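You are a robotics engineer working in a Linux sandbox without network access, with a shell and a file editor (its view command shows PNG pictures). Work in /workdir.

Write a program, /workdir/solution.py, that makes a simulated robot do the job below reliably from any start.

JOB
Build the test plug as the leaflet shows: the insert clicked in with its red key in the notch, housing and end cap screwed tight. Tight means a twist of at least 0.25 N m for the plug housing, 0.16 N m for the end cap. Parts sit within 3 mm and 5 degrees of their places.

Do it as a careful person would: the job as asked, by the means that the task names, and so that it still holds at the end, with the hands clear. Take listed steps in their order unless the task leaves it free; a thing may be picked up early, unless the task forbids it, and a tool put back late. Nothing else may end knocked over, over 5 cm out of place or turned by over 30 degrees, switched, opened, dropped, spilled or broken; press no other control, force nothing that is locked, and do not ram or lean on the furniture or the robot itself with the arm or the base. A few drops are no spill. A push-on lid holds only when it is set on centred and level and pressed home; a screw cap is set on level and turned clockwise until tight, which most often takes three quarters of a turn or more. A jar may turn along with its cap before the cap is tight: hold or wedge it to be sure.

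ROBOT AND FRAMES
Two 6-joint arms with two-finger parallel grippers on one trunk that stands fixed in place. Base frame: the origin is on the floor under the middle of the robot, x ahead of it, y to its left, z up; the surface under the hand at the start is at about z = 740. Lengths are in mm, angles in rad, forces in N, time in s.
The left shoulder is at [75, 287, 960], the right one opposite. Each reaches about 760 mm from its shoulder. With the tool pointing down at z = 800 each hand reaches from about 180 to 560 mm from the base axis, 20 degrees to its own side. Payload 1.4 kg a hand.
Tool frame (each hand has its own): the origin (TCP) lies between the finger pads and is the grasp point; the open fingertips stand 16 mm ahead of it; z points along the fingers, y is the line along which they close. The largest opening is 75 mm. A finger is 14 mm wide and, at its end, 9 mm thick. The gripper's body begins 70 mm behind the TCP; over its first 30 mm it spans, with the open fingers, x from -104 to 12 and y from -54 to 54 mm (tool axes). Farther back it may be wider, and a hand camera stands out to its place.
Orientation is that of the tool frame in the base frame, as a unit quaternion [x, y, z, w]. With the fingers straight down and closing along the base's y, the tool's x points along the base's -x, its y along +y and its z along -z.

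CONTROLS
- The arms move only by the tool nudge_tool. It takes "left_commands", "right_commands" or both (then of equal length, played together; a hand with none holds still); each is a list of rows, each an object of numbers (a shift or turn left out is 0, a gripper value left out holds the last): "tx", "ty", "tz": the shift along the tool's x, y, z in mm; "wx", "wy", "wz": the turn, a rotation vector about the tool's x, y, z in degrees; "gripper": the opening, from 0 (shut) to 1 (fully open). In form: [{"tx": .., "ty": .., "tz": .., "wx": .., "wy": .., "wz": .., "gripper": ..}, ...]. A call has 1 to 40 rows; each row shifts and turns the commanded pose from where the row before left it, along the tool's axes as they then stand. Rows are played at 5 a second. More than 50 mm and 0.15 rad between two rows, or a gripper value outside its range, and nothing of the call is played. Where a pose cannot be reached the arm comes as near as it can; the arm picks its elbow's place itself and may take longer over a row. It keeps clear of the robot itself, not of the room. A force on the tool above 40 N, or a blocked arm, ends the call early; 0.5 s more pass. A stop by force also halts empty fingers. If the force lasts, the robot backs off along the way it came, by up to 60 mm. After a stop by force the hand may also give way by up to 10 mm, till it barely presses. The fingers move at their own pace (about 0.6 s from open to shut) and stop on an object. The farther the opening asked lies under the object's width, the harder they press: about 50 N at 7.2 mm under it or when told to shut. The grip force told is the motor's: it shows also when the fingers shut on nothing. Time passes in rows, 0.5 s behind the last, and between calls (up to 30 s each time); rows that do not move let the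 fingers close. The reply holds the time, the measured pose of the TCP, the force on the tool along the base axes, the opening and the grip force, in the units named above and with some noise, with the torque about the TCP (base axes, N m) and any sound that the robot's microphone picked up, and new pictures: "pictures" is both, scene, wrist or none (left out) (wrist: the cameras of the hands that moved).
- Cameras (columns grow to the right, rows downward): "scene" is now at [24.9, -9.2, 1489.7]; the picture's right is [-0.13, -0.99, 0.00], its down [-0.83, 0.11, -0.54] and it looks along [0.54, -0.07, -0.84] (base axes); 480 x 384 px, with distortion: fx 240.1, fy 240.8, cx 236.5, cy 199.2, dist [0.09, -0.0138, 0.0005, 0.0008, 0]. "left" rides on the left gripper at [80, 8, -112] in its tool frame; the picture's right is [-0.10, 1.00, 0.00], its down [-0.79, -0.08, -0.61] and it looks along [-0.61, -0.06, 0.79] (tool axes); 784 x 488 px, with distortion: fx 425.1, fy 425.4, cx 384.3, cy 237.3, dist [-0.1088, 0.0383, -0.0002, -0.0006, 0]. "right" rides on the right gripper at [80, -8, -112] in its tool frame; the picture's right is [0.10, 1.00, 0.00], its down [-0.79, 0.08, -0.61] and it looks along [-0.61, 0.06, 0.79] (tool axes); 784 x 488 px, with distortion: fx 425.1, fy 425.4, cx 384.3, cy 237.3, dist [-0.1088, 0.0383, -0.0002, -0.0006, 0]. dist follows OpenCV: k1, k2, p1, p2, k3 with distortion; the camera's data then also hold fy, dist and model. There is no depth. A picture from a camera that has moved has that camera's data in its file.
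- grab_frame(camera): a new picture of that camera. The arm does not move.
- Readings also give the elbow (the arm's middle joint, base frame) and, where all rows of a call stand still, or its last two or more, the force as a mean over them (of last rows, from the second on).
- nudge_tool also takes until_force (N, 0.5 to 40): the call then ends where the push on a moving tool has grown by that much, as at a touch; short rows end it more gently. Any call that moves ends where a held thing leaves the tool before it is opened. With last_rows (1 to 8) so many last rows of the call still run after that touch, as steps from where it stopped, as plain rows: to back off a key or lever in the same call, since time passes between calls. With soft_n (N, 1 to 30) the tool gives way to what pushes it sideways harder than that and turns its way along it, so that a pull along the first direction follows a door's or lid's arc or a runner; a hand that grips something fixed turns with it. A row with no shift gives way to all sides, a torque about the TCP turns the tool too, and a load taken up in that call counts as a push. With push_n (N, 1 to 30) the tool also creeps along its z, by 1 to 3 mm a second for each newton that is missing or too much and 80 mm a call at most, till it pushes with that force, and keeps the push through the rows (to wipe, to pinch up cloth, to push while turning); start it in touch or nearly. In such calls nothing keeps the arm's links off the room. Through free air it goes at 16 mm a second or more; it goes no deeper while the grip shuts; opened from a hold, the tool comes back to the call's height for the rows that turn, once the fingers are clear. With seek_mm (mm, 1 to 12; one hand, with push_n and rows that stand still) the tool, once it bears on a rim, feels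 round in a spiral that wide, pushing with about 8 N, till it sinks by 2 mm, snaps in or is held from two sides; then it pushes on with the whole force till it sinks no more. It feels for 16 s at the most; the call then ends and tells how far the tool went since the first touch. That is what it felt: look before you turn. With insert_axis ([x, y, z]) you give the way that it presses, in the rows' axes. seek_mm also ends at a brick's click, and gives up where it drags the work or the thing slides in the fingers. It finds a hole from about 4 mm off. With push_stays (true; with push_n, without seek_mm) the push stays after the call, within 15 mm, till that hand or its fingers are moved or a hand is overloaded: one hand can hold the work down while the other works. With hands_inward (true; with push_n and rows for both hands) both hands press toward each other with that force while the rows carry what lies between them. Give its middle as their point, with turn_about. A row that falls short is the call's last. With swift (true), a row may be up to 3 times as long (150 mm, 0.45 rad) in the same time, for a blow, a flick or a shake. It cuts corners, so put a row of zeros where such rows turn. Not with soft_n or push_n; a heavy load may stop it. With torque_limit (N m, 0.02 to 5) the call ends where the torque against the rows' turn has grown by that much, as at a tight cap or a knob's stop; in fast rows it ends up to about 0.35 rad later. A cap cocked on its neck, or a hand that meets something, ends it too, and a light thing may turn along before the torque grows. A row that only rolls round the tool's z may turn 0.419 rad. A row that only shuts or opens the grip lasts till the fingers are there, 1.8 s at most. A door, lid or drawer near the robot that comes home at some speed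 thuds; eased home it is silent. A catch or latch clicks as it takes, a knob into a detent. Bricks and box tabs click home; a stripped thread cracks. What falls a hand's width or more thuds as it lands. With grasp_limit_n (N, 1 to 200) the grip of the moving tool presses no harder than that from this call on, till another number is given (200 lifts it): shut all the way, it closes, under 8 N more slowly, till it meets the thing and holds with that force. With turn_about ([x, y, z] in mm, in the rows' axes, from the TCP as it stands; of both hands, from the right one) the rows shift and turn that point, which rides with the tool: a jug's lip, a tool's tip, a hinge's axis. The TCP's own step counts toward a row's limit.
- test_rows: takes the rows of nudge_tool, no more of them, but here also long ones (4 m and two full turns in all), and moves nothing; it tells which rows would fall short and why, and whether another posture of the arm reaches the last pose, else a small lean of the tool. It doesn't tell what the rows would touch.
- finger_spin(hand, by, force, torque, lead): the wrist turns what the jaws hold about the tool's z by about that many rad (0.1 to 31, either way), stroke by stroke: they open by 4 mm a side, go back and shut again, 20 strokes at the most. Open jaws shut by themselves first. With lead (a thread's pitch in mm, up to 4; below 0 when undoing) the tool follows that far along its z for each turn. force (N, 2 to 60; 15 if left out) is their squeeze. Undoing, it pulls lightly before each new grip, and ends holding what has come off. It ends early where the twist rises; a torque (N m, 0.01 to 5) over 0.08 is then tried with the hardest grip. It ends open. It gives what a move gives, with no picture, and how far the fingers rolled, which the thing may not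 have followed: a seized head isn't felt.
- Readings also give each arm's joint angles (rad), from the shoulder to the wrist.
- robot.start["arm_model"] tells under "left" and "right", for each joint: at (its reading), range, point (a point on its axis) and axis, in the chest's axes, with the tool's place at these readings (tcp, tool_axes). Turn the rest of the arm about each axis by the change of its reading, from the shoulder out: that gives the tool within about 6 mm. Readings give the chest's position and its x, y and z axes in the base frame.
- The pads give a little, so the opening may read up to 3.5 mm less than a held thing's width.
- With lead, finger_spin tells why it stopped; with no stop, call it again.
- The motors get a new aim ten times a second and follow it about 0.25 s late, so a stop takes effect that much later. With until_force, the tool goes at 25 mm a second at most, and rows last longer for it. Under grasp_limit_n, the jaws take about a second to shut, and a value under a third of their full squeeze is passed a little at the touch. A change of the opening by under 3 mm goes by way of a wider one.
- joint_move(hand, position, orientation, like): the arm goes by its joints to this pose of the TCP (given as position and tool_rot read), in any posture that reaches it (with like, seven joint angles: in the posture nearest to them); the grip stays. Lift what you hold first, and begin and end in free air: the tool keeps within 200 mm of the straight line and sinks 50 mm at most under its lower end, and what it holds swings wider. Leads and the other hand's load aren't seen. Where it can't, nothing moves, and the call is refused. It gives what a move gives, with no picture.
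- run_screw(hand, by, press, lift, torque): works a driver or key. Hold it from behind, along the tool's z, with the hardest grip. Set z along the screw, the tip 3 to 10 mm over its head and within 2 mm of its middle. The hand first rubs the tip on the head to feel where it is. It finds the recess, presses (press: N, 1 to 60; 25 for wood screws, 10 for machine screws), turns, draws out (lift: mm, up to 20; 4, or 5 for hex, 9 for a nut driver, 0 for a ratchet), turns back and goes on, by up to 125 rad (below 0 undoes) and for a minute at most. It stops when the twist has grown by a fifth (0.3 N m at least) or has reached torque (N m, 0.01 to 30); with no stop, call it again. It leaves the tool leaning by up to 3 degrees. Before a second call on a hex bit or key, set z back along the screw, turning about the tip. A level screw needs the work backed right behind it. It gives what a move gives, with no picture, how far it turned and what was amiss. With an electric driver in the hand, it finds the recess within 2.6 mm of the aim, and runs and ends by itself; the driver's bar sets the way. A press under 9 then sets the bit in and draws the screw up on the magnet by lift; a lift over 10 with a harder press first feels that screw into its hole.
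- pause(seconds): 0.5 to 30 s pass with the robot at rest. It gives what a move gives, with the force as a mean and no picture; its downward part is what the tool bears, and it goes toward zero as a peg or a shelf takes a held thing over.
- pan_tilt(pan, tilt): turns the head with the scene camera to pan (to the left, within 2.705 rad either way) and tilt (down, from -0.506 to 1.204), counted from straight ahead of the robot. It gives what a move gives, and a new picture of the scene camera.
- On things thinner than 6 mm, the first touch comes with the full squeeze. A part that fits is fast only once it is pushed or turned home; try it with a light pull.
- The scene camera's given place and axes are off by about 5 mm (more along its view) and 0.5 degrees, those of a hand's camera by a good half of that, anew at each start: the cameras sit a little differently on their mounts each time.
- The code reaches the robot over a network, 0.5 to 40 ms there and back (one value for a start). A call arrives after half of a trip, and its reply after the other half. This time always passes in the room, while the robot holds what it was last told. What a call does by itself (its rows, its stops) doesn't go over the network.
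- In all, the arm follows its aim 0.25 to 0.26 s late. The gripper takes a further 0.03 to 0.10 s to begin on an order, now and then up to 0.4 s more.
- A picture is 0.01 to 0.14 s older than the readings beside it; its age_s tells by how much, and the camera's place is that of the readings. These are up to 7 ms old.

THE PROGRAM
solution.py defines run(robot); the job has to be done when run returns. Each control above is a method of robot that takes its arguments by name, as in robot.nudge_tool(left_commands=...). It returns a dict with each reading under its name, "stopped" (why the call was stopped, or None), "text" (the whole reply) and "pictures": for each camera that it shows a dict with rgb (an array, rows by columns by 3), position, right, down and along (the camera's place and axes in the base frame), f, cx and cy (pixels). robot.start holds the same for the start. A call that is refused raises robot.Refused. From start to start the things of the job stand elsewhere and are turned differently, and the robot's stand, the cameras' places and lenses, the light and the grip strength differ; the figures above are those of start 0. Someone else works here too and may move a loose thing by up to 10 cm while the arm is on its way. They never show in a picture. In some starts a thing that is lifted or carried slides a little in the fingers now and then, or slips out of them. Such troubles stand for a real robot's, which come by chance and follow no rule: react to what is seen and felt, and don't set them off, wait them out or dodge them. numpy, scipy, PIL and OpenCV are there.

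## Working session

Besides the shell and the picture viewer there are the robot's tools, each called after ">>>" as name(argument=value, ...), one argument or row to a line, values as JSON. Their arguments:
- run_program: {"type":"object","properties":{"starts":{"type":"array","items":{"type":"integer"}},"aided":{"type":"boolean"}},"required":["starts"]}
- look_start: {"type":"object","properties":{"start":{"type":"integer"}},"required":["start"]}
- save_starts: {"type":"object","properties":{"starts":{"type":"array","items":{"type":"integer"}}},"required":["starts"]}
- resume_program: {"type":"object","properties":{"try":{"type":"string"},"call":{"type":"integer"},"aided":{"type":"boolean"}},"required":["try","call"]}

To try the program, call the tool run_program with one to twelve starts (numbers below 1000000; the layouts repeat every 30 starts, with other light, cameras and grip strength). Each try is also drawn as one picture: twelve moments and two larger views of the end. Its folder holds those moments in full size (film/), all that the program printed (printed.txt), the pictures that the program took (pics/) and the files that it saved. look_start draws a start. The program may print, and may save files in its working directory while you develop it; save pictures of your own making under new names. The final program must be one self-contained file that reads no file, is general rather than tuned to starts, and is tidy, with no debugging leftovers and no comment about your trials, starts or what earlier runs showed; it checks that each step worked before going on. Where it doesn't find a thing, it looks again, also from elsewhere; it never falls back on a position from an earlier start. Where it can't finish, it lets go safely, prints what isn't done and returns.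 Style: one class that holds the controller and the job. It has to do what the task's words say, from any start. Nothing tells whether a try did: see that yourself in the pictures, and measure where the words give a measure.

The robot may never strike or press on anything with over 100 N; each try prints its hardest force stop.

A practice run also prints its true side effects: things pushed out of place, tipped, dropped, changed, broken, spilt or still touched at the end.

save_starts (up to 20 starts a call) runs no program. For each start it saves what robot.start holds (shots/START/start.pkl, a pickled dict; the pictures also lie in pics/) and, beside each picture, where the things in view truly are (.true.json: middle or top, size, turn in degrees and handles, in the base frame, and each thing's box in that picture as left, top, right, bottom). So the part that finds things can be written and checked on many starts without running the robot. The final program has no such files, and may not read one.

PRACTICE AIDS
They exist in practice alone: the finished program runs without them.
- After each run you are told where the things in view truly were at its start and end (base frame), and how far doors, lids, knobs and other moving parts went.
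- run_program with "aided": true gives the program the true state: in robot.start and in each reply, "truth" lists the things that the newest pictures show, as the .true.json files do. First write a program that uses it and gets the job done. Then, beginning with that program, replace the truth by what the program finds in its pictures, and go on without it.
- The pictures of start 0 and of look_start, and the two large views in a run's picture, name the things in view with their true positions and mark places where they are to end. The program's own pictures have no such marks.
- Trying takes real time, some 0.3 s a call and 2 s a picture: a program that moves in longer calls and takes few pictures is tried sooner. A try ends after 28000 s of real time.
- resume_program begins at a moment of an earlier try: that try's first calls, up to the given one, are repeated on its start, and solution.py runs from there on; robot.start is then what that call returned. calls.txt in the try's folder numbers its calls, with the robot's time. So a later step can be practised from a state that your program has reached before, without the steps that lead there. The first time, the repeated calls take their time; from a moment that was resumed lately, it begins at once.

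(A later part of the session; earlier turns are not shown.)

```bash
cd /workdir && sed -n 276,476p dev/ctl.py
```

```text
    def note_spots(self, view):
        """Takes the places of the loose parts from a picture; a known pose is kept where it agrees."""
        hide_scenery(view, self.bench.fixture, self.bench.leaflet, self.top())
        names = [name for name in PARTS if name not in self.built]
        for name, (pose, rating) in find_spots(view, self.bench, names, self.shunned, self.known).items():
            if name in self.known and np.linalg.norm((middle_of(name, self.known[name]) - pose[:3, 3])[:2]) < 30:
                self.loose[name] = self.known[name]
            elif rating > 0.06:
                self.loose[name] = pose

    def viewpoints(self, target, distance):
        """Tool poses from which a hand's camera sees a point, and a cost for each hand and pose."""
        tilts = np.radians([0, 12, 25, 38])[:, None]
        sight = apply(MOUNTS["left"], distance * unit([0, -0.12, 1])) * (1, 0, 1)
        poses = frame(target) @ pointing(AZIMUTHS, tilts) @ frame(-sight)
        eyes = (poses @ MOUNTS["left"])[..., None, :3, 3]
        hidden = clearance(np.float32(target + np.linspace(0.3, 0.9, 9)[:, None] * (eyes - target)), self.obstacles())
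        cost = self.strain(poses, WIDE, [(pose, half + 8, radius) for pose, half, radius in self.obstacles()], 0)
        return poses, cost + 3 * tilts + 4 * share(hidden.min(axis=-1), 20, 0)

    def view_place(self, target, distance):
        """A picture of a point, from the hand that gets to it best."""
        poses, cost = self.viewpoints(target, distance)
        cost[HANDS.index(self.hand)] -= 1
        if np.isinf(cost.min()):
            return None
        best = cheapest(cost)
        self.engage(HANDS[best[0]])
        self.travel_to(self.hand, poses[best[1:]], WIDE)
        return self.look(self.hand)

    def sight_fixture(self, hand, view, wide=False):
        """Fits the fixture in a hand's picture, and so learns where the hand truly is."""
        arm, guess = self.arms[hand], self.bench.fixture

        def outline(eye):
            return fixture_outline(eye, self.built)

        if wide:
            guess = find_fixture(view, guess, (55, 55, 0.2), (4, 4, 0.05))[0]
        fits = [snap(view, outline, inverse(view.pose) @ guess @ frame(rotvec=turn * UP), 9, (20, 20, 20, 0.1, 0.1, 0.1),
                     (10, 7, 5, 4, 3, 2, 1.5, 1.5), RIM) for turn in ((0, np.pi) if wide else (0,))]
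        best = max(fits, key=lambda result: result.score)
        self.trace("fixture", view, best, outline)
        if best.score < 0.5 or best.share < 0.2:
            return False
        if best is not fits[0]:
            self.bench.fixture = self.bench.fixture @ frame(rotvec=np.pi * UP)
            self.bench.first = self.bench.first @ frame(rotvec=np.pi * UP)
        seen, joints = inverse(arm.mount @ best.pose), self.joints(hand) - arm.errors
        if best.share > 0.6 and all(np.abs(joints - earlier).max() > 0.25 for earlier, _ in arm.sightings):
            arm.sightings.append((joints, seen))
            self.calibrate()
        arm.slack = inverse(chain(arm, self.joints(hand)[None])[0][0]) @ self.bench.fixture @ seen
        view.pose = self.tool(hand) @ arm.mount
        return True

    def calibrate(self):
        """Finds the errors of the joints' readings and the fixture's place that agree best with all sightings."""
        bench = self.bench

        def misfit(values):
            fixture = frame(values[12:15]) @ bench.first @ frame(rotvec=values[15] * UP)
            gaps = [gap_between(chain(arm, np.array([joints for joints, _ in arm.sightings]) + errors)[0],
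                                fixture @ np.array([seen for _, seen in arm.sightings])) / (1.2, 1.2, 1.2, 0.006, 0.006, 0.006)
                    for arm, errors in zip(self.arms.values(), (values[:6], values[6:12])) if arm.sightings]
            return np.r_[np.vstack(gaps).ravel(), values / np.r_[[0.02, 0.02, 0.02, 0.04, 0.04, 0.04] * 2, 8, 8, 1, 0.03]]

        values = least_squares(misfit, np.zeros(16), loss="soft_l1", f_scale=2, x_scale="jac").x
        for arm, errors in zip(self.arms.values(), (values[:6], values[6:12])):
            arm.errors = errors
        move = frame(np.r_[values[12:14], 0] - bench.shift)
        bench.board, bench.leaflet, bench.brink = move @ bench.board, move @ bench.leaflet, move @ bench.brink
        for pose in {id(pose): pose for pose in [*self.loose.values(), *self.known.values()]}.values():
            pose[:] = move @ pose
        bench.fixture = frame(values[12:15]) @ bench.first @ frame(rotvec=values[15] * UP)
        bench.shift = np.r_[values[12:14], 0]

    def acquaint(self, hand):
        """Looks at the fixture from several sides, till the errors of this arm are known."""
        arm, visited = self.arms[hand], []
        while len(arm.sightings) < 3 and len(visited) < 6:
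            poses, cost = self.viewpoints(apply(self.bench.fixture, (0, 0, BLOCK)), 250 + 25 * (len(visited) // 3))
            cost = cost[HANDS.index(hand)]
            for pose in visited:
                cost = cost + 5 * share(np.linalg.norm(turn_of(poses @ inverse(pose)), axis=-1), 1.3, 0)
            if np.isinf(cost.min()):
                break
            visited.append(poses[cheapest(cost)])
            self.travel_to(hand, visited[-1], WIDE)
            self.sight_fixture(hand, self.look(hand), wide=True)
        arm.acquainted = True

    def support(self, name, place):
        """The height of what a part at this place rests on."""
        x, y = np.abs(apply(inverse(self.bench.board), place)[:2])
        if name == "ring" and x < 25 and y < 18:
            return TABLE + RAILS
        return TABLE + BOARD[2] * (x < BOARD[0] and y < BOARD[1])

    def examine(self, name):
        """Looks closely at the place where a part is thought to be, and notes what is there."""
        place = middle_of(name, self.loose[name])
        place[2] = self.support(name, place)
        view = self.view_place(place + 15 * UP, 215)
        kinds = [kind for kind in (("housing", "sleeve") if name in ("housing", "sleeve") else (name,))
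                 if kind not in self.built and view is not None]
        fits = {kind: recognise(view, kind, place, 32) for kind in kinds}
        kind = max((kind for kind in fits if fits[kind].score > PARTS[kind].score),
                   key=lambda kind: fits[kind].score, default=None)
        self.trace("examine " + name, view, fits)
        if kind != name:
            self.shunned.setdefault(name, []).append(place)
            if self.known.get(name) is self.loose.pop(name):
                del self.known[name]
            elif name in self.known:
                self.loose[name] = self.known[name]
        if kind:
            pose = fits[kind].pose
            level = pose[2, 2] > np.cos(0.1)
            pose = upright(pose) if level else pose
            floor = self.support(kind, middle_of(kind, pose)) if level or abs(pose[2, 2]) < 0.05 else TABLE + 1
            self.loose[kind] = self.known[kind] = raised(pose, floor - hull_of(kind, pose)[:, 2].min())
        return kind == name

    def search_from_hands(self, name):
        """Looks over the bench from nearby, for a part that the head camera does not show."""
        for x, y in ((150, 130), (150, -130), (30, 220), (30, -220), (-40, 80), (-40, -80), (220, 0), (70, 0)):
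            view = self.view_place(apply(self.bench.board, (x, y, 0)), 300)
            if view is not None:
                pose, rating = find_spots(view, self.bench, [name], self.shunned, {})[name]
                if rating > 0.25:
                    self.loose[name] = pose
                    if self.examine(name):
                        return True
        return False

    def locate(self, name):
        """Finds a part. The two grey parts are told apart first, since the tall one must not be overlooked."""
        for _ in range(5):
            self.note_spots(self.look_from_head())
            doubtful = [other for other in ("housing", "sleeve")
                        if other != name and other in self.loose and self.loose[other] is not self.known.get(other)]
            if all([self.examine(other) for other in doubtful if self.loose[other] is not self.known.get(other)]):
                if name not in self.loose:
                    break
                if self.examine(name):
                    return
        if not (name in self.loose and self.examine(name) or self.search_from_hands(name)):
            self.shunned.pop(name, None)
            raise RuntimeError(f"the {name} was not found")

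    # Fetching

    def mating_cost(self, name):
        """For each hand and grasp, the cost of setting the part on with it."""
        part = PARTS[name]
        cost = self.strain(self.bench.fixture @ frame(part.rest * UP) @ grasps(name), width_of(name) + 14,
                           self.obstacles("plug"), part.gates[0][0] + 12 - part.rest)
        cost += np.where((TILTS > -0.3) & (TILTS < 0.55), 6 * np.abs(TILTS), np.inf)
        if name == "insert":
            return cost + 2 * share(np.cos(AZIMUTHS), -0.7, 0.3)[:, None]
        return np.broadcast_to(cost.min(axis=1, keepdims=True), cost.shape)

    def free_spots(self, name):
        """Clear places on the bench round the fixture, the nearest first and well apart."""
        fixture, steps = self.bench.fixture[:3, 3], np.arange(-240, 241, 15.0)
        places = grid_of(steps, steps, [0]) + (*fixture[:2], TABLE)
        gap = clearance(np.float32(places + 3 * UP), self.obstacles(name) + self.ground()[1:])
        places = places[(gap > 30 + SIZES[name][0]) & (apply(inverse(self.bench.brink), places)[:, 0] < -60)]
        spots = []
        for place in places[np.argsort(np.linalg.norm(places - fixture, axis=1))]:
            if all(np.linalg.norm(place - other) > 70 for other in spots):
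                spots.append(place)
        return spots[:10]

    def plan(self, name):
        """Chooses hand and grasp. If no grasp serves for setting the part on, it also tells where to put it down first."""
        pose, opening, obstacles = self.known[name], width_of(name) + 16, self.obstacles(name)
        holds = grasps(name, 3.0 * (name == "ring" and pose[2, 3] < TABLE + 12))
        poses = pose @ holds
        take = self.strain(poses, opening, obstacles, 15) + 8 * np.abs(poses[..., 2, 1]) + 4 * (1 + poses[..., 2, 2])
        mate = self.mating_cost(name)
        best = cheapest(take + mate)
        plans = [((take + mate)[best], best, None)]
        if plans[0][0] > 9 or np.isinf(plans[0][0]):
            plans += self.detours(name, take, mate)
        cost, (hand, azimuth, tilt), put = min(plans, key=lambda plan: plan[0])
        self.trace("plan", None, (name, cost, HANDS[hand], np.degrees(AZIMUTHS[azimuth]), np.degrees(TILTS[tilt]), put))
        if np.isinf(cost):
            raise RuntimeError(f"neither hand can get at the {name}")
        return HANDS[hand], poses[azimuth, tilt], put

    def detours(self, name, take, mate):
        """Plans that stand the part on a free spot or, failing that, lay it there so that it can be stood up next."""
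        opening, obstacles, plans = width_of(name) + 16, self.obstacles(name), []
        holds, turns = grasps(name, 3.0 * (name == "ring")), range(len(AZIMUTHS))
        for spot in self.free_spots(name):
            poses = frame(spot) @ holds
            stand = self.strain(poses, opening, obstacles, 15)
            for turn in turns:
```

```bash
cd /workdir && cat dev/vis.py
```

```text
from types import SimpleNamespace

import cv2
import numpy as np
from scipy.ndimage import gaussian_filter1d
from scipy.optimize import least_squares
from scipy.spatial.transform import Rotation

UP = np.array([0.0, 0.0, 1.0])

# Colour mixes (of red, green, blue) that are higher inside an edge than outside it.
ANY = (0.0, 0.0, 0.0)
BRIGHT = (0.33, 0.34, 0.33)
DARK = (-0.33, -0.34, -0.33)
BLUE = (-1.0, 0.0, 1.0)
NOT_BLUE = (1.0, 0.0, -1.0)
ORANGE = (1.0, 0.0, -1.0)
GREEN = (-0.7, 1.4, -0.7)
RED = (1.0, -1.0, 0.0)


def frame(position=(0, 0, 0), rotvec=(0, 0, 0)):
    """A pose as a 4 x 4 matrix; arrays of positions or turns give an array of poses."""
    position, rotvec = np.broadcast_arrays(np.asarray(position, float), np.asarray(rotvec, float))
    pose = np.zeros(position.shape[:-1] + (4, 4))
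    pose[..., :3, :3] = Rotation.from_rotvec(np.array(rotvec).reshape(-1, 3)).as_matrix().reshape(pose[..., :3, :3].shape)
    pose[..., :3, 3], pose[..., 3, 3] = position, 1
    return pose


def frame_of_axes(position, axes):
    return frame(position, Rotation.from_matrix(np.array(axes, float).T).as_rotvec())


def inverse(pose):
    out = np.array(pose)
    out[..., :3, :3] = np.swapaxes(pose[..., :3, :3], -1, -2)
    out[..., :3, 3:] = -out[..., :3, :3] @ pose[..., :3, 3:]
    return out


def apply(pose, points):
    points = np.asarray(points, float) @ np.swapaxes(pose[..., :3, :3], -1, -2)
    return points + (pose[:3, 3] if pose.ndim == 2 else pose[..., None, :3, 3])


def turn_of(pose):
    return Rotation.from_matrix(pose[..., :3, :3].reshape(-1, 3, 3)).as_rotvec().reshape(pose.shape[:-2] + (3,))


def unit(vectors):
    vectors = np.asarray(vectors, float)
    return vectors / np.maximum(np.linalg.norm(vectors, axis=-1, keepdims=True), 1e-9)


def make_view(picture):
    """A picture with its colour cast and brightness evened out, and its camera's data."""
    rgb = picture["rgb"].astype(np.float32)
    sample = rgb[::4, ::4].reshape(-1, 3)
    level = sample.mean(axis=1)
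    white = np.median(sample[(level >= np.percentile(level, 60)) & (level <= np.percentile(level, 90))], axis=0)
    pose = frame_of_axes(picture["position"], [picture[axis] for axis in ("right", "down", "along")])
    return SimpleNamespace(rgb=rgb * (200.0 / np.maximum(white, 20.0)).astype(np.float32), pose=pose,
                           focal=np.array([picture["f"], picture.get("fy", picture["f"])]),
                           centre=np.array([picture["cx"], picture["cy"]]),
                           dist=np.array(picture.get("dist", np.zeros(5)), float),
                           hidden=np.zeros(rgb.shape[:2], np.uint8))


def project(view, points):
    """Pixels of points that are given in the camera's axes."""
    depth = np.maximum(points[..., 2], 1.0)
    x, y = np.clip(points[..., 0] / depth, -1.5, 1.5), np.clip(points[..., 1] / depth, -1.5, 1.5)
    k1, k2, p1, p2, k3 = view.dist
    r = x * x + y * y
    gain = 1 + r * (k1 + r * (k2 + r * k3))
    bent = np.stack([x * gain + 2 * p1 * x * y + p2 * (r + 2 * x * x),
                     y * gain + p1 * (r + 2 * y * y) + 2 * p2 * x * y], axis=-1)
    return bent * view.focal + view.centre


def rays(view, pixels):
    """Directions of pixels in the camera's axes."""
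    pixels = np.asarray(pixels, float)
    out = np.concatenate([(pixels - view.centre) / view.focal, np.ones(pixels.shape[:-1] + (1,))], axis=-1)
    for _ in range(10):
        out[..., :2] += (pixels - project(view, out)) / view.focal
    return out


def sample(image, pixels, border=0, order=cv2.INTER_LINEAR):
    flat = pixels.reshape(-1, 2).astype(np.float32)
    pad = -len(flat) % 1024
    grid = np.pad(flat, ((0, pad), (0, 0))).reshape(-1, 1024, 2)
    out = cv2.remap(image, grid, None, order, borderMode=cv2.BORDER_CONSTANT, borderValue=(border,) * 4)
    return out.reshape((-1,) + image.shape[2:])[:len(flat)].reshape(pixels.shape[:-1] + image.shape[2:])


# An outline is an array with one row for each edge point:
# place (3), direction along the edge (3), direction out of it (3), colour mix (3), weight (1).

def edge_rows(points, along, outward, colour, weight):
    rows = np.empty((len(points), 13))
    rows[:, 0:3], rows[:, 3:6], rows[:, 6:9], rows[:, 9:12], rows[:, 12] = points, along, outward, colour, weight
    return rows


def line_edge(start, end, outward, colour, weight=1.0, spacing=2.5):
    start, end = np.array(start, float), np.array(end, float)
    count = max(2, int(np.linalg.norm(end - start) / spacing))
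    share = (np.arange(count)[:, None] + 0.5) / count
    return edge_rows(start + share * (end - start), unit(end - start), outward, colour, weight)


def box_edge(x0, x1, y0, y1, z, colour, weight=1.0, trim=1.5):
    return np.vstack([line_edge((x0, y0 + trim, z), (x0, y1 - trim, z), (-1, 0, 0), colour, weight),
                      line_edge((x1, y0 + trim, z), (x1, y1 - trim, z), (1, 0, 0), colour, weight),
                      line_edge((x0 + trim, y0, z), (x1 - trim, y0, z), (0, -1, 0), colour, weight),
                      line_edge((x0 + trim, y1, z), (x1 - trim, y1, z), (0, 1, 0), colour, weight)])


def circle_edge(radius, z, colour, weight=1.0, count=40, centre=(0, 0)):
    angle = (np.arange(count) + 0.5) * 2 * np.pi / count
    out = np.stack([np.cos(angle), np.sin(angle), 0 * angle], axis=1)
    return edge_rows(out * radius + (*centre, z), np.cross(UP, out), out, colour, weight)


def flank_edge(eye, low, high, colour, weight=1.0):
    """The two sides of a cone between (radius, z) pairs, as seen from the eye."""
    slope = (high[0] - low[0]) / (high[1] - low[1])
    cosine = (low[0] + slope * (eye[2] - low[1])) / max(np.hypot(eye[0], eye[1]), 1e-6)
    if abs(cosine) > 0.95:
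        return np.empty((0, 13))
    sides = []
    for sign in (-1, 1):
        angle = np.arctan2(eye[1], eye[0]) + sign * np.arccos(cosine)
        out = np.array([np.cos(angle), np.sin(angle), 0.0])
        sides.append(line_edge(out * low[0] + low[1] * UP, out * high[0] + high[1] * UP, out, colour, weight, 2.0))
    return np.vstack(sides)


def facing(rows, eye):
    """Above 0 where the edge's outer side is turned toward the eye."""
    return np.sum(rows[:, 6:9] * unit((eye - rows[:, :3]) * (1, 1, 0)), axis=1)


def in_sight(rows, eye, solid):
    """The rows that the thing itself does not cover."""
    steps = np.cumsum(np.linspace(0.8, 3.5, 36))[:, None, None]
    return rows[~solid(rows[:, :3] + steps * unit(eye - rows[:, :3])).any(axis=0)]


def in_tube(points, outer, inner=None):
    """Whether points lie in a turned body, whose walls are lists of (radius, z)."""
    radius, z = np.hypot(points[..., 0], points[..., 1]), points[..., 2]
    outer = np.array(outer, float)
    inside = (z > outer[0, 1] + 0.2) & (z < outer[-1, 1] - 0.2) & (radius < np.interp(z, outer[:, 1], outer[:, 0]) - 0.25)
    if inner is not None:
        inner = np.array(inner, float)
        inside &= radius > np.interp(z, inner[:, 1], inner[:, 0]) + 0.25
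    return inside


def on_picture(view, pose, rows):
    """Pixels and outward normals of outline rows, for a thing at this pose in the camera's axes."""
    pixels = project(view, apply(pose, rows[:, :3]))
    along = unit(project(view, apply(pose, rows[:, :3] + 0.1 * rows[:, 3:6])) - pixels)
    normal = along[:, ::-1] * (1, -1)
    outward = project(view, apply(pose, rows[:, :3] + 0.1 * rows[:, 6:9])) - pixels
    return pixels, normal * np.where(np.sum(normal * outward, axis=1) < 0, -1, 1)[:, None]


def contrast(slope, colours):
    """How much a change of colour along the outward normal looks like the edge that is sought."""
    signed = -np.sum(slope * colours, axis=-1)
    plain = np.sqrt(np.mean(slope ** 2, axis=-1))
    return np.where(np.any(colours != 0, axis=-1), np.maximum(signed, 0), plain)


def find_edges(view, pixels, normals, colours, reach):
    """For each point the offset along its normal to the likeliest edge, that edge's strength, and if it is in view."""
    offsets = np.arange(-2 * np.ceil(reach) - 5, 2 * np.ceil(reach) + 5.1) / 2
    across = pixels[:, None] + offsets[None, :, None] * normals[:, None]
    along = normals[:, None, ::-1] * (1, -1)
    profile = sum(sample(view.rgb, across + step * along, order=cv2.INTER_CUBIC) for step in (-1, 0, 1)) / 3
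    sharp = np.sqrt(np.mean(gaussian_filter1d(profile, 1.3, axis=1, order=1) ** 2, axis=-1))
    strength = np.minimum(2 * sharp, contrast(5 * gaussian_filter1d(profile, 2.5, axis=1, order=1), colours[:, None]))
    strength[:, :4] = strength[:, -4:] = 0
    covered = cv2.dilate(sample(view.hidden, across, 1, cv2.INTER_NEAREST), np.ones((1, 7), np.uint8)) > 0
    peak = (sharp >= np.roll(sharp, 1, 1)) & (sharp > np.roll(sharp, -1, 1)) & ~covered
    merit = peak * strength / (strength + 8) * np.exp(-0.5 * (offsets / (0.7 * reach)) ** 2)
    best, index = np.clip(merit.argmax(axis=1), 4, len(offsets) - 5), np.arange(len(pixels))
    before, top, after = (sharp[index, best + step] for step in (-1, 0, 1))
    shift = np.clip(0.5 * (before - after) / np.minimum(before - 2 * top + after, -1e-6), -0.5, 0.5)
    return (offsets[best] + shift / 2, np.where(merit[index, best] > 0, strength[index, best], 0),
            ~covered[:, len(offsets) // 2])


def turned_shape(profile, colour):
    """A turned part. Its profile goes round the section, outside upward: (radius, z, crease colour, weight)."""
    corners = np.array([row[:2] for row in profile], float)
    section = np.zeros((400, 160), np.uint8)
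    cv2.fillPoly(section, [np.round((corners + (1, 1)) * 64).astype(np.int32)], 1, shift=4)
    section = cv2.erode(section, np.ones((3, 3), np.uint8)) > 0

    def solid(points):
        column = np.clip(4 * np.hypot(points[..., 0], points[..., 1]) + 4.5, 0, 159).astype(int)
        return section[np.clip(4 * points[..., 2] + 4.5, 0, 399).astype(int), column]

    return SimpleNamespace(profile=profile, corners=corners, colour=colour, solid=solid,
                           radius=corners[:, 0].max(), height=corners[:, 1].max())


def turned_rows(shape, eye):
    """All circles and flanks of a turned part, with the direction in which each points out of the material."""
    rows, bisectors = [], []
    sides = np.roll(shape.corners, -1, axis=0) - shape.corners
    normals = unit(sides[:, ::-1] * (1, -1))
    for i, (radius, z, colour, weight) in enumerate(shape.profile):
        if weight > 0:
            rows.append(circle_edge(radius, z, colour, weight))
            bisector = unit(normals[i] + normals[i - 1])
            bisectors.append(rows[-1][:, 6:9] * bisector[0] + UP * bisector[1])
        if radius > 0 and sides[i, 1] > 3:
            rows.append(flank_edge(eye, shape.corners[i], shape.corners[i] + sides[i], ANY))
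            bisectors.append(rows[-1][:, 6:9])
    return np.vstack(rows), np.vstack(bisectors)


def turned_outline(shape, eye, mask=False):
    rows, bisectors = turned_rows(shape, eye)
    toward = unit(eye - rows[:, :3])
    steps = np.cumsum(np.linspace(0.6, 3.0, 36))[:, None, None]
    seen = ~shape.solid(rows[:, :3] + steps * toward).any(axis=0)
    free = ~shape.solid(rows[:, :3] + 0.5 * bisectors - steps * toward).any(axis=0)
    free &= np.sum(bisectors * rows[:, 6:9], axis=1) > 0
    rows[free, 6:9], rows[free, 9:12], rows[free, 12] = bisectors[free], shape.colour, 1.0
    return (rows, seen) if mask else rows[seen]


def slopes(view, blur):
    smooth = cv2.GaussianBlur(view.rgb, (0, 0), blur)
    clear = (cv2.dilate(view.hidden, np.ones((5, 5), np.uint8)) == 0)[..., None] * np.float32(blur / 8)
    return cv2.Sobel(smooth, -1, 1, 0) * clear, cv2.Sobel(smooth, -1, 0, 1) * clear


def match_shifts(view, pose, rows, shifts, gradient):
    """How well the outline matches the picture when the thing is shifted (camera's axes) by each of shifts."""
    _, normals = on_picture(view, pose, rows)
    pixels = project(view, apply(pose, rows[:, :3]) + shifts[:, None])
    right, down = (sample(image, pixels) for image in gradient)
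    nx, ny = (normals[:, i, None].astype(np.float32) for i in (0, 1))
    colours = rows[:, 9:12].astype(np.float32)
    strength = np.maximum(contrast(right * nx + down * ny, colours)
                          - np.sqrt(np.mean((down * nx - right * ny) ** 2, axis=-1)), 0)
    return strength / (strength + 5) @ rows[:, 12] / rows[:, 12].sum()


def fit(view, outline, pose, sigma, prior=None, reaches=(6, 4, 3, 2, 1.5, 1.5), pivot=(0, 0, 0)):
    """Moves a thing's pose (camera's axes) till its outline lies on the picture's edges.

    sigma tells how far the pivot may shift, and the thing turn, from prior, along the thing's own axes.
    The result holds the pose, the share of the outline that was found, and the share that was in view.
    """
    to_pivot = frame(pivot)
    prior = (pose if prior is None else prior) @ to_pivot
    stiffness = 1 / np.array(sigma, float) ** 2
    for reach in reaches:
        rows = outline(inverse(pose)[:3, 3])
        pixels, normals = on_picture(view, pose, rows)
        offset, strength, shown = find_edges(view, pixels, normals, rows[:, 9:12], reach)
        local = rows[:, :3] - pivot
        moves = [np.broadcast_to(axis, local.shape) for axis in np.eye(3)] + [np.cross(axis, local) for axis in np.eye(3)]
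        moved = project(view, apply(pose, rows[:, :3] + 1e-4 * np.array(moves)))
        jacobian = np.sum((moved - pixels) * normals, axis=-1).T / 1e-4
        gap = inverse(pose @ to_pivot) @ prior
        pull = stiffness * np.r_[gap[:3, 3], turn_of(gap)]
        step = np.zeros(6)
        for _ in range(3):
            weight = (rows[:, 12] * shown * strength / (strength + 5) / max(0.7, 0.4 * reach) ** 2
                      / (1 + ((offset - jacobian @ step) / (0.4 * reach)) ** 2) ** 2)
            information = jacobian.T @ (jacobian * weight[:, None]) + np.diag(stiffness)
            step = np.linalg.solve(information, jacobian.T @ (weight * offset) + pull)
        pose = pose @ to_pivot @ frame(step[:3], step[3:]) @ inverse(to_pivot)
    found = strength / (strength + 2) * np.exp(-0.5 * ((offset - jacobian @ step) / 0.9) ** 2)
    seen = np.sum(rows[:, 12] * shown)
    return SimpleNamespace(pose=pose, score=np.sum(rows[:, 12] * shown * found) / max(seen, 1e-6),
                           share=seen / rows[:, 12].sum(), spread=np.sqrt(np.diag(np.linalg.inv(information))))


def snap(view, outline, pose, span, sigma, reaches=(6, 4, 3, 2, 1.5, 1.5), height=0):
    """Seeks a thing within span (mm) of a pose across the line of sight, and fits it there."""
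    sight = unit(apply(pose, height * UP))
    across = unit(np.cross(sight, (0, 1, 0)))
    step = max(0.7, span / 12)
    steps = np.arange(-span, span + 0.1, step)
    shifts = grid_of(steps, steps, (-0.7 * span, 0, 0.7 * span)) @ np.array([across, np.cross(sight, across), sight])
    ratings = match_shifts(view, pose, outline(inverse(pose)[:3, 3]), shifts, slopes(view, 2 * step))
    return fit(view, outline, frame(shifts[ratings.argmax()]) @ pose, sigma, pose, reaches, height * UP)


FINGER_TIP, FINGER_HEEL, FINGER_ROOT = (5.2, 0.15, 16.0), (-5.3, 0.1, 15.8), (-43.8, 0.4, -27.7)
FINGER_NAIL, FINGER_KNEE = (6.2, 2.6, 16.0), (6.0, 7.7, -11.6)


def finger_points(points, side, opening):
    return (np.array(points) + (0, opening / 2, 0)) * (1, side, 1)


def finger_outline(opening):
    rows = []
    for side in (-1, 1):
        tip, heel, root, nail, knee = finger_points(
            [FINGER_TIP, FINGER_HEEL, FINGER_ROOT, FINGER_NAIL, FINGER_KNEE], side, opening)
        for start, end, first, last, count, outward in ((tip, heel, 0.2, 0.8, 4, (0, -side, 0)),
                                                        (heel, root, 0.05, 0.4, 10, (0, -side, 0)),
                                                        (nail, knee, 0.1, 0.9, 16, (0, side, 0)),
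                                                        (tip, nail, 0.3, 0.7, 3, (1, 0, 0))):
            points = start + np.linspace(first, last, count)[:, None] * (end - start)
            rows.append(edge_rows(points, unit(end - start), outward, DARK, 1.0))
    return np.vstack(rows)


def grid_of(xs, ys, zs):
    return np.stack(np.meshgrid(xs, ys, zs), axis=-1).reshape(-1, 3)


def find_mount(view, mount, opening):
    """The hand camera's true place in the tool's axes, from where the fingertips stand in its picture."""
    rows, tool = finger_outline(opening), inverse(mount)
    shifts = grid_of(np.arange(-9, 9.1, 0.5), np.arange(-9, 9.1, 0.5), np.arange(-9, 9.1, 3))
    first = frame(shifts[match_shifts(view, tool, rows, shifts, slopes(view, 1.5)).argmax()]) @ tool
    result = fit(view, lambda eye: rows, first, (3, 3, 3, 0.005, 0.005, 0.005), tool, (4, 3, 2, 1.5, 1.5))
    return inverse(result.pose), result.score


def hide(view, points, margin):
    """Marks the convex hull of points (camera's axes) as covered."""
    hull = cv2.convexHull(np.round(project(view, points)).astype(np.int32))
    cv2.fillConvexPoly(view.hidden, hull, 1)
    cv2.polylines(view.hidden, [hull], True, 1, 2 * margin + 1)


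def hide_gripper(view, mount, opening):
    for side in (-1, 1):
        for points in ([FINGER_TIP, FINGER_HEEL, FINGER_NAIL, FINGER_KNEE, FINGER_ROOT],
                       [FINGER_KNEE, FINGER_ROOT, (8, 25, -53), (8, 25, -70), (-60, 0, -60), (6, 0, -70)]):
            hide(view, apply(inverse(mount), finger_points(points, side, opening)), 2)
    hide(view, apply(inverse(mount), grid_of((9, -40), (-62, 62), (-59, -72))), 2)


# The fixture's frame: the origin on the plug's axis at the foot of the plate, x toward the label and the notch.
FOOT, PLATE, BLOCK, FLANGE, RIM = 2.8, 8.0, 32.3, 59.1, 72.4

SHAPES = {
    "insert": turned_shape([(-1, 0, ANY, 0), (12.96, 0, ANY, 0.5), (12.96, 37.6, ANY, 0.5), (9.2, 37.6, ANY, 0.3),
                            (9.2, 42.6, ANY, 0.5), (-1, 42.6, ANY, 0)], BLUE),
    "sleeve": turned_shape([(9.53, 0, DARK, 0.4), (12.57, 0, ANY, 0.5), (12.57, 21.0, ANY, 0.7), (9.53, 21.0, DARK, 1.5)], ANY),
    "housing": turned_shape([(17, 0, ANY, 0), (21, 0, ANY, 0.5), (21, 31.7, ANY, 0), (17, 49.2, ANY, 1), (12.08, 49.2, ANY, 0),
                             (12.08, 61.4, ANY, 1), (8.93, 61.4, ANY, 1.5), (8.93, 46, ANY, 0)], ANY),
    "cap": turned_shape([(12.5, 0, ANY, 1), (16.9, 0, ANY, 0.5), (16.9, 15.2, ANY, 0.3), (15.05, 19.4, ANY, 0.7),
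                         (-1, 19.4, ANY, 0), (-1, 15, ANY, 0), (12.5, 15, ANY, 0)], ORANGE),
}
SEATS = {"ring": 59.1, "insert": 50.2, "sleeve": 87.7, "housing": 63.7, "cap": 112.8}


def ring_outline(eye):
    middle = circle_edge(19.03, 2.05, GREEN)
    across = unit(np.cross(middle[:, 3:6], eye - middle[:, :3]))
    return np.vstack([edge_rows(middle[:, :3] + side * 2.14 * across, middle[:, 3:6], side * across, GREEN, 1.0)
                      for side in (-1, 1)])


def outline_of(name):
    return ring_outline if name == "ring" else lambda eye: turned_outline(SHAPES[name], eye)


def fixture_outline(eye, built=()):
    """The edges of the fixture, and of the parts that are built on it (a dict of their heights)."""
    built = {name: z for name, z in dict(built).items() if name in SHAPES}
    top = box_edge(-50, 50, -65, 65, PLATE, BLUE, 1, 4)
    block = box_edge(-29.8, 29.8, -35.9, 35.9, BLOCK, NOT_BLUE, 0.7, 2)
    rows = [top[facing(top, eye) < 0], block[facing(block, eye) < 0], box_edge(34.0, 46.3, -28.2, 28.2, 9.5, BRIGHT)]
    rows += [circle_edge(1.77, 13.1, DARK, 1.5, 8, (x, y)) for x in (-38.1, 38.1) for y in (-53.15, 53.15)]
    rows += [line_edge((22, side * 2.5, BLOCK), (28.5, side * 2.5, BLOCK), (0, side, 0), RED, 1, 1.5) for side in (-1, 1)]
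    rows += [circle_edge(13.25, RIM, DARK), circle_edge(16.8, RIM, ANY, 0.3)] if not built else []
    for name, z in built.items():
        part = turned_outline(SHAPES[name], eye - z * UP)
        part[:, 2] += z
        rows.append(part[part[:, 2] > RIM + 0.5])

    def solid(points):
        radius, z = np.hypot(points[..., 0], points[..., 1]), points[..., 2]
        inside = (np.abs(points[..., 0]) < 30.3) & (np.abs(points[..., 1]) < 37) & (z < BLOCK - 0.4)
        inside |= (radius < 21) & (z < FLANGE - 0.3) | (radius < 16.6) & (radius > 13.6) & (z < RIM - 0.3)
        for name, height in built.items():
            inside |= SHAPES[name].solid(points - height * UP)
        return inside

    return in_sight(np.vstack(rows), eye, solid)
```

```bash
cd /workdir && cat dev/near.py dev/room.py dev/arm.py dev/full.py dev/ovs.py dev/looks.py dev/tnear.py
```

```text
from scene import *


def find_spin(view, pose):
    """Turns the insert's pose (camera's axes) about its axis till the key and the wire loops lie on their colours."""
    maps, arc = colour_maps(view), np.linspace(-0.3, np.pi + 0.3, 11)
    loop = np.stack([5 + 0 * arc, 3 * np.cos(arc), 45.5 + 3 * np.sin(arc)], axis=1)
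    yellow, black, white = (apply(frame(rotvec=np.radians(angle) * UP), loop) for angle in (-30, 90, 210))
    key = np.vstack([grid_of([13.3], (-0.8, 0, 0.8), range(25, 38, 2)), grid_of((14, 15.5), (-1.2, 1.2), (17, 20, 22.5))])
    poses = pose @ frame(rotvec=np.radians(np.arange(0, 360, 0.5))[:, None] * UP)
    eyes, rating = inverse(poses)[:, :3, 3], 0
    for image, points, weight in ((share(maps.red, 0, 0.7), key, 2 * share(unit(eyes * (1, 1, 0))[:, 0], -0.5, -0.1)),
                                  (share(maps.orange - np.abs(maps.red), 0.05, 0.5), yellow, 1),
                                  (share(maps.blue, 0.6, 0.1), np.vstack([black, white]), 0.7)):
        image = cv2.GaussianBlur(image * (view.hidden == 0), (0, 0), 1.3)
        rating = rating + weight * sample(image, project(view, apply(poses, points))).mean(axis=1)
    return poses[rating.argmax()]


def resting_poses(name):
    """The ways in which a part can rest, in groups: standing, leaning on a low edge, lying, upside down."""
    radius, height = SIZES[name]
    leans = [(0, 1), (0.28, 8)] + [(np.pi / 2, 24)] * (name != "ring") + [(np.pi, 1)] * (name in ("cap", "housing"))
    return [frame(UP * (radius * np.sin(lean) + height / 2 * abs(np.cos(lean))), np.arange(count)[:, None] * 2 * np.pi / count * UP)
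            @ frame(rotvec=(0, lean, 0)) @ frame(-height / 2 * UP) for lean, count in leans]


def refit(view, name, pose, span, shift, lean):
    """Fits a part near a pose (base frame) that is known to within a shift (mm) and a lean (rad)."""
    result = snap(view, outline_of(name), inverse(view.pose) @ pose, span, (shift, shift, shift, lean, lean, 1e-3),
                  height=SIZES[name][1] / 2)
    result.pose = view.pose @ (find_spin(view, result.pose) if name == "insert" else result.pose)
    return result


def recognise(view, name, place, span):
    """The best fit of a part that rests, in any way, within span (mm) of a place on the bench."""
    outline, to_camera, blurred, sharp = outline_of(name), inverse(view.pose), slopes(view, 4), slopes(view, 1.7)
    steps, fine_steps = np.arange(-span, span + 0.1, 2.5), np.arange(-2, 2.1, 1.0)
    coarse, fine, fits = grid_of(steps, steps, [0]), grid_of(fine_steps, fine_steps, [0]), []
    for group in resting_poses(name):
        found = []
        for pose in frame(place) @ group:
            rows = outline(apply(inverse(pose), view.pose[:3, 3]))
            ratings = match_shifts(view, to_camera @ pose, rows[::2], coarse @ to_camera[:3, :3].T, blurred)
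            shifts = (coarse[np.argsort(ratings)[-12:], None] + fine).reshape(-1, 3)
            ratings = match_shifts(view, to_camera @ pose, rows, shifts @ to_camera[:3, :3].T, sharp)
            found.append((ratings.max(), frame(shifts[ratings.argmax()]) @ pose))
        for _, pose in sorted(found, key=lambda pair: -pair[0])[:3]:
            fits.append(refit(view, name, pose, 3, 8, 0.1))
            fits[-1].score *= min(1, 0.3 + fits[-1].share) * (1 if fits[-1].pose[2, 2] > 0.8 else 0.87)
        if max(result.score for result in fits) > 0.76 and len(fits) > 1 and name != "cap":
            break
    return max(fits, key=lambda result: result.score)
from near import *

DOWN = np.diag([-1.0, 1.0, -1.0, 1.0])
AZIMUTHS = np.radians(np.arange(0, 360, 15))
TILTS = np.radians((np.arange(0, 360, 5) + 180) % 360 - 180)


def pointing(azimuth, tilt):
    """The tool with its camera looking along the azimuth, and its fingers tilted that way from straight down."""
    azimuth, tilt = (np.asarray(angle, float)[..., None] for angle in (azimuth, tilt))
    return frame(rotvec=azimuth * UP) @ frame(rotvec=tilt * (0, -1, 0)) @ DOWN


def raised(pose, height):
    return frame(np.asarray(height, float)[..., None] * UP) @ pose


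def block(pose, x, y, low, high, radius=0.0):
    """An obstacle: a box of half widths x and y, grown sideways by a radius."""
    return inverse(pose @ frame((0, 0, (low + high) / 2))), np.array([x, y, (high - low) / 2]), radius


def clearance(points, obstacles):
    """The distance of each point from the nearest obstacle."""
    nearest = np.full(points.shape[:-1], 1e3, np.float32)
    for to_local, half, radius in obstacles:
        x, y, z = np.moveaxis(np.abs(points @ np.float32(to_local[:3, :3].T) + np.float32(to_local[:3, 3])) - np.float32(half), -1, 0)
        side = np.hypot(np.maximum(x, 0), np.maximum(y, 0)) + np.minimum(np.maximum(x, y), 0) - np.float32(radius)
        nearest = np.minimum(nearest, np.hypot(np.maximum(side, 0), np.maximum(z, 0)) + np.minimum(np.maximum(side, z), 0))
    return nearest


def hand_balls(opening):
    """Balls (x, y, z, radius) in the tool's axes that fill the fingers, the gripper's body and the camera."""
    finger = [(5.2, 0, 16, 0), (-5.3, 0, 16, 0), (6, 3, 16, 0), (-5, 3, 16, 0), (6, 5, 2, 0), (-8, 5, 2, 1), (-17, 1, 3, 1),
              (6, 8, -12, 1), (-12, 8, -12, 2), (-30, 2, -12, 2), (9, 12, -30, 3), (-18, 12, -30, 3), (-45, 4, -29, 3),
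              (13, 18, -52, 5), (-20, 18, -52, 5), (-62, 8, -50, 5)]
    fingers = [(x, side * (y + opening / 2), z, radius) for x, y, z, radius in finger for side in (-1, 1)]
    body = [(x, y, -80, 14) for x in (-94, -70, -46, -22, 2) for y in (-44, -15, 15, 44)]
    camera = [(80, -8, -112, 15), (80, 8, -112, 15), (55, 0, -116, 18), (28, 0, -120, 20)]
    return np.array(fingers + body + camera + [(-44, 0, -125, 58), (-44, 0, -170, 55)], float)
from vis import *


def make_arm(model, chest):
    used = [i for i, axis in enumerate(model["axis"]) if np.any(axis)]
    low, high = np.array(model["range"])[used].T
    return SimpleNamespace(used=used, zero=np.array(model["at"])[used], low=low, high=high, errors=np.zeros(6),
                           points=apply(chest, np.array(model["point"])[used]),
                           axes=unit(np.array(model["axis"])[used] @ chest[:3, :3].T),
                           tool=chest @ frame_of_axes(model["tcp"], model["tool_axes"]))


def chain(arm, joints):
    """For rows of joint angles: the tool's poses, the joints' places, and how the tool moves with each joint."""
    pose, places, axes = np.tile(np.eye(4), (len(joints), 1, 1)), [], []
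    for point, axis, angle in zip(arm.points, arm.axes, (joints - arm.zero).T):
        places.append(pose[:, :3, :3] @ point + pose[:, :3, 3])
        axes.append(pose[:, :3, :3] @ axis)
        turn = frame(rotvec=angle[:, None] * axis)
        turn[:, :3, 3] = point - turn[:, :3, :3] @ point
        pose = pose @ turn
    pose, places, axes = pose @ arm.tool, np.stack(places, axis=1), np.stack(axes, axis=1)
    return pose, places, np.concatenate([np.cross(axes, pose[:, None, :3, 3] - places), axes], axis=2)


def gap_between(start, end):
    """Shift and turn, along the base axes, from one pose to another."""
    return np.concatenate([end[..., :3, 3] - start[..., :3, 3], turn_of(end @ inverse(start))], axis=-1)


def bearing(vectors):
    return np.arctan2(vectors[..., 1], vectors[..., 0])


def solve(arm, poses, seed=None, margin=0.06):
    """True joint angles for an array of tool poses, and which poses they reach within the joints' ranges."""
    joints = np.zeros((len(poses), 6)) + ((0, 0.4, 1.7, 0.9, 1.57, 0) if seed is None else seed)
    if seed is None:
        swing = bearing(poses[:, :3, 3] - arm.points[0]) - bearing(arm.points[3] - arm.points[0])
        joints[:, 0] = arm.zero[0] + arm.axes[0, 2] * ((swing + np.pi) % (2 * np.pi) - np.pi)
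    scale, missed = np.array([1, 1, 1, 200, 200, 200.0]), np.ones(len(poses), bool)
    for _ in range(24):
        index = np.flatnonzero(missed)
        if not len(index):
            break
        tools, _, motion = chain(arm, joints[index])
        gap, motion = gap_between(tools, poses[index]) * scale, motion * scale
        step = np.linalg.solve(motion @ np.swapaxes(motion, 1, 2) + 100 * np.eye(6), motion @ gap[..., None])[..., 0]
        step /= np.maximum(np.abs(step).max(axis=1, keepdims=True) / 0.5, 1)
        joints[index] = np.clip(joints[index] + step, arm.low + arm.errors + margin, arm.high + arm.errors - margin)
        missed[index] = np.linalg.norm(gap, axis=1) > 0.1
    return joints, ~missed
from dbg import *
from ctl import *
from shape import draw
np.set_printoptions(precision=1,suppress=True,linewidth=170)
def lean(P): return np.degrees(P[:2,2])
class Dev(PlugBuilder):
    last=None;line_=''
    def trace(s,tag,view,x,outline=None):
        n=s.robot.n
        if view is not None:
            if view.rgb is not s.last: s.last=view.rgb;s.im=None
            if outline: fits=[(x.pose,outline)];s.line_+=' f%.2f/%.2f'%(x.score,x.share)
            else:
                fits=[(inverse(view.pose)@r.pose,outline_of(k)) for k,r in x.items()]
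                if tag=='held': s.line_+=''.join(' h%.2f/%.2f'%(r.score,r.share) for r in x.values())
                else:
                    log(n,tag,s.hand[0],*['%s %.2f/%.2f %s %s'%(k[0],r.score,r.share,r.pose[:3,3],lean(r.pose)) for k,r in x.items()],s.line_);s.line_=''
            for P,ol in fits: s.im=draw(view,P,ol(inverse(P)[:3,3]),s.im,2)
            if s.im is not None: cv2.imwrite('ov%03d.jpg'%n,s.im[::-1,::-1,::-1],[cv2.IMWRITE_JPEG_QUALITY,80])
        elif tag=='measure':
            log(n,'   at',x[:3,3],lean(x),'spin %.1f'%np.degrees(bearing(x[:3,0])) if s.held and s.held.name=='insert' else '',s.line_,'G',s.held.pose[:3,3] if s.held else '');s.line_=''
        elif tag=='plan': log(n,tag,x[0],'%.1f'%x[1],x[2],'az %.0f tilt %.0f'%x[3:5],'' if x[5] is None else ('PUT',x[5][:3,3]))
        else: log(n,tag,*(np.round(a,2).tolist() if isinstance(a,(float,np.floating,list)) else a for a in (x if isinstance(x,tuple) else (x,))))
    def keep(s,tag):
        d={k:v for k,v in vars(s).items() if k not in('robot','last','im','reading')};pickle.dump((s.robot.n,d),open(f'state_{tag}.pkl','wb'))
    def install(s,name):
        log('==',name,'call',s.robot.n,'t %.0f'%s.reading['t'],'setbacks',s.setbacks)
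        if not s.setbacks: s.keep(name)
        super().install(name)
    def screw(s,name):
        s.keep(name+'_screw');log('== screw call',s.robot.n,'t %.0f'%s.reading['t']);super().screw(name)
def run(robot):
    t=time.time();b=Dev(Spy(robot))
    try: b.build()
    except Exception: log(traceback.format_exc());print('CRASH')
    log('END t %.0f real %.0f'%(b.reading['t'],time.time()-t))
def resumed(robot,run_dir,tag):
    n,d=pickle.load(open(f'/workdir/runs/{run_dir}/state_{tag}.pkl','rb'));b=Dev.__new__(Dev);vars(b).update(d);b.robot=Spy(robot,n);b.reading=robot.start;return b
"""ovs.py run n n n [-b x0,y0,x1,y1] [-s scale] : montage of overlays"""
from pv import *
a=sys.argv[1:];box=(480,220,1080,820);sc=.8
if '-b' in a: i=a.index('-b');box=tuple(map(int,a[i+1].split(',')));del a[i:i+2]
if '-s' in a: i=a.index('-s');sc=float(a[i+1]);del a[i:i+2]
d=sorted(glob.glob(f'/workdir/runs/{a[0]}'))[-1]
ims=[crop(cv2.imread(f'{d}/ov%03d.jpg'%int(n))[...,::-1],box,sc,n,False) for n in a[1:]]
grid(ims,max(1,min(len(ims),int(1500/ims[0].shape[1]))))
import sys,glob,pickle;sys.path.insert(0,'/workdir/dev')
from ctl import *
from pv import *
np.set_printoptions(precision=1,suppress=True,linewidth=170)
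def all_looks(pat='03[23]_*'):
    out=[]
    for f in sorted(glob.glob(f'/workdir/runs/{pat}/looks.pkl')):
        for l in pickle.load(open(f,'rb')):
            l['run']=f.split('/')[-2];l['bench']=pickle.loads(l['bench']);out.append(l)
    return out
def view_of(l):
    v=make_view(l['pic']);v.pose=l['cam'];hide_gripper(v,l['mount'],l['w']);return v
from looks import *
from shape import draw
import time
L=all_looks();ims=[]
for i,l in enumerate(L):
    v=view_of(l);b=l['bench'];n=l['name'];t0=time.time()
    place=l['guess'][:3,3]+UP*(9*(n=='ring'))
    s='%d'%i
    for m in ([n] if n not in('sleeve','housing') else ['housing','sleeve']):
        r=recognise(v,m,place,35);t=l['truth'].get(m);c=apply(r.pose,SIZES[m][1]/2*UP)
        s+=' %s %.2f t%.0f'%(m[0],r.score,np.degrees(np.arccos(r.pose[2,2])))
        if t and np.linalg.norm(np.array(t['centre'])[:2]-place[:2])<55:
            s+=' T%s/%.0f'%(t['tilt'],np.linalg.norm(c-t['centre']))
            if m=='insert' and t['tilt']<40: s+=' spin %.1f'%((np.degrees(bearing(r.pose[:3,0]))-t['yaw']+90+180)%360-180)
    print(s,end=' ;; ' if i%5<4 else '\n')
```

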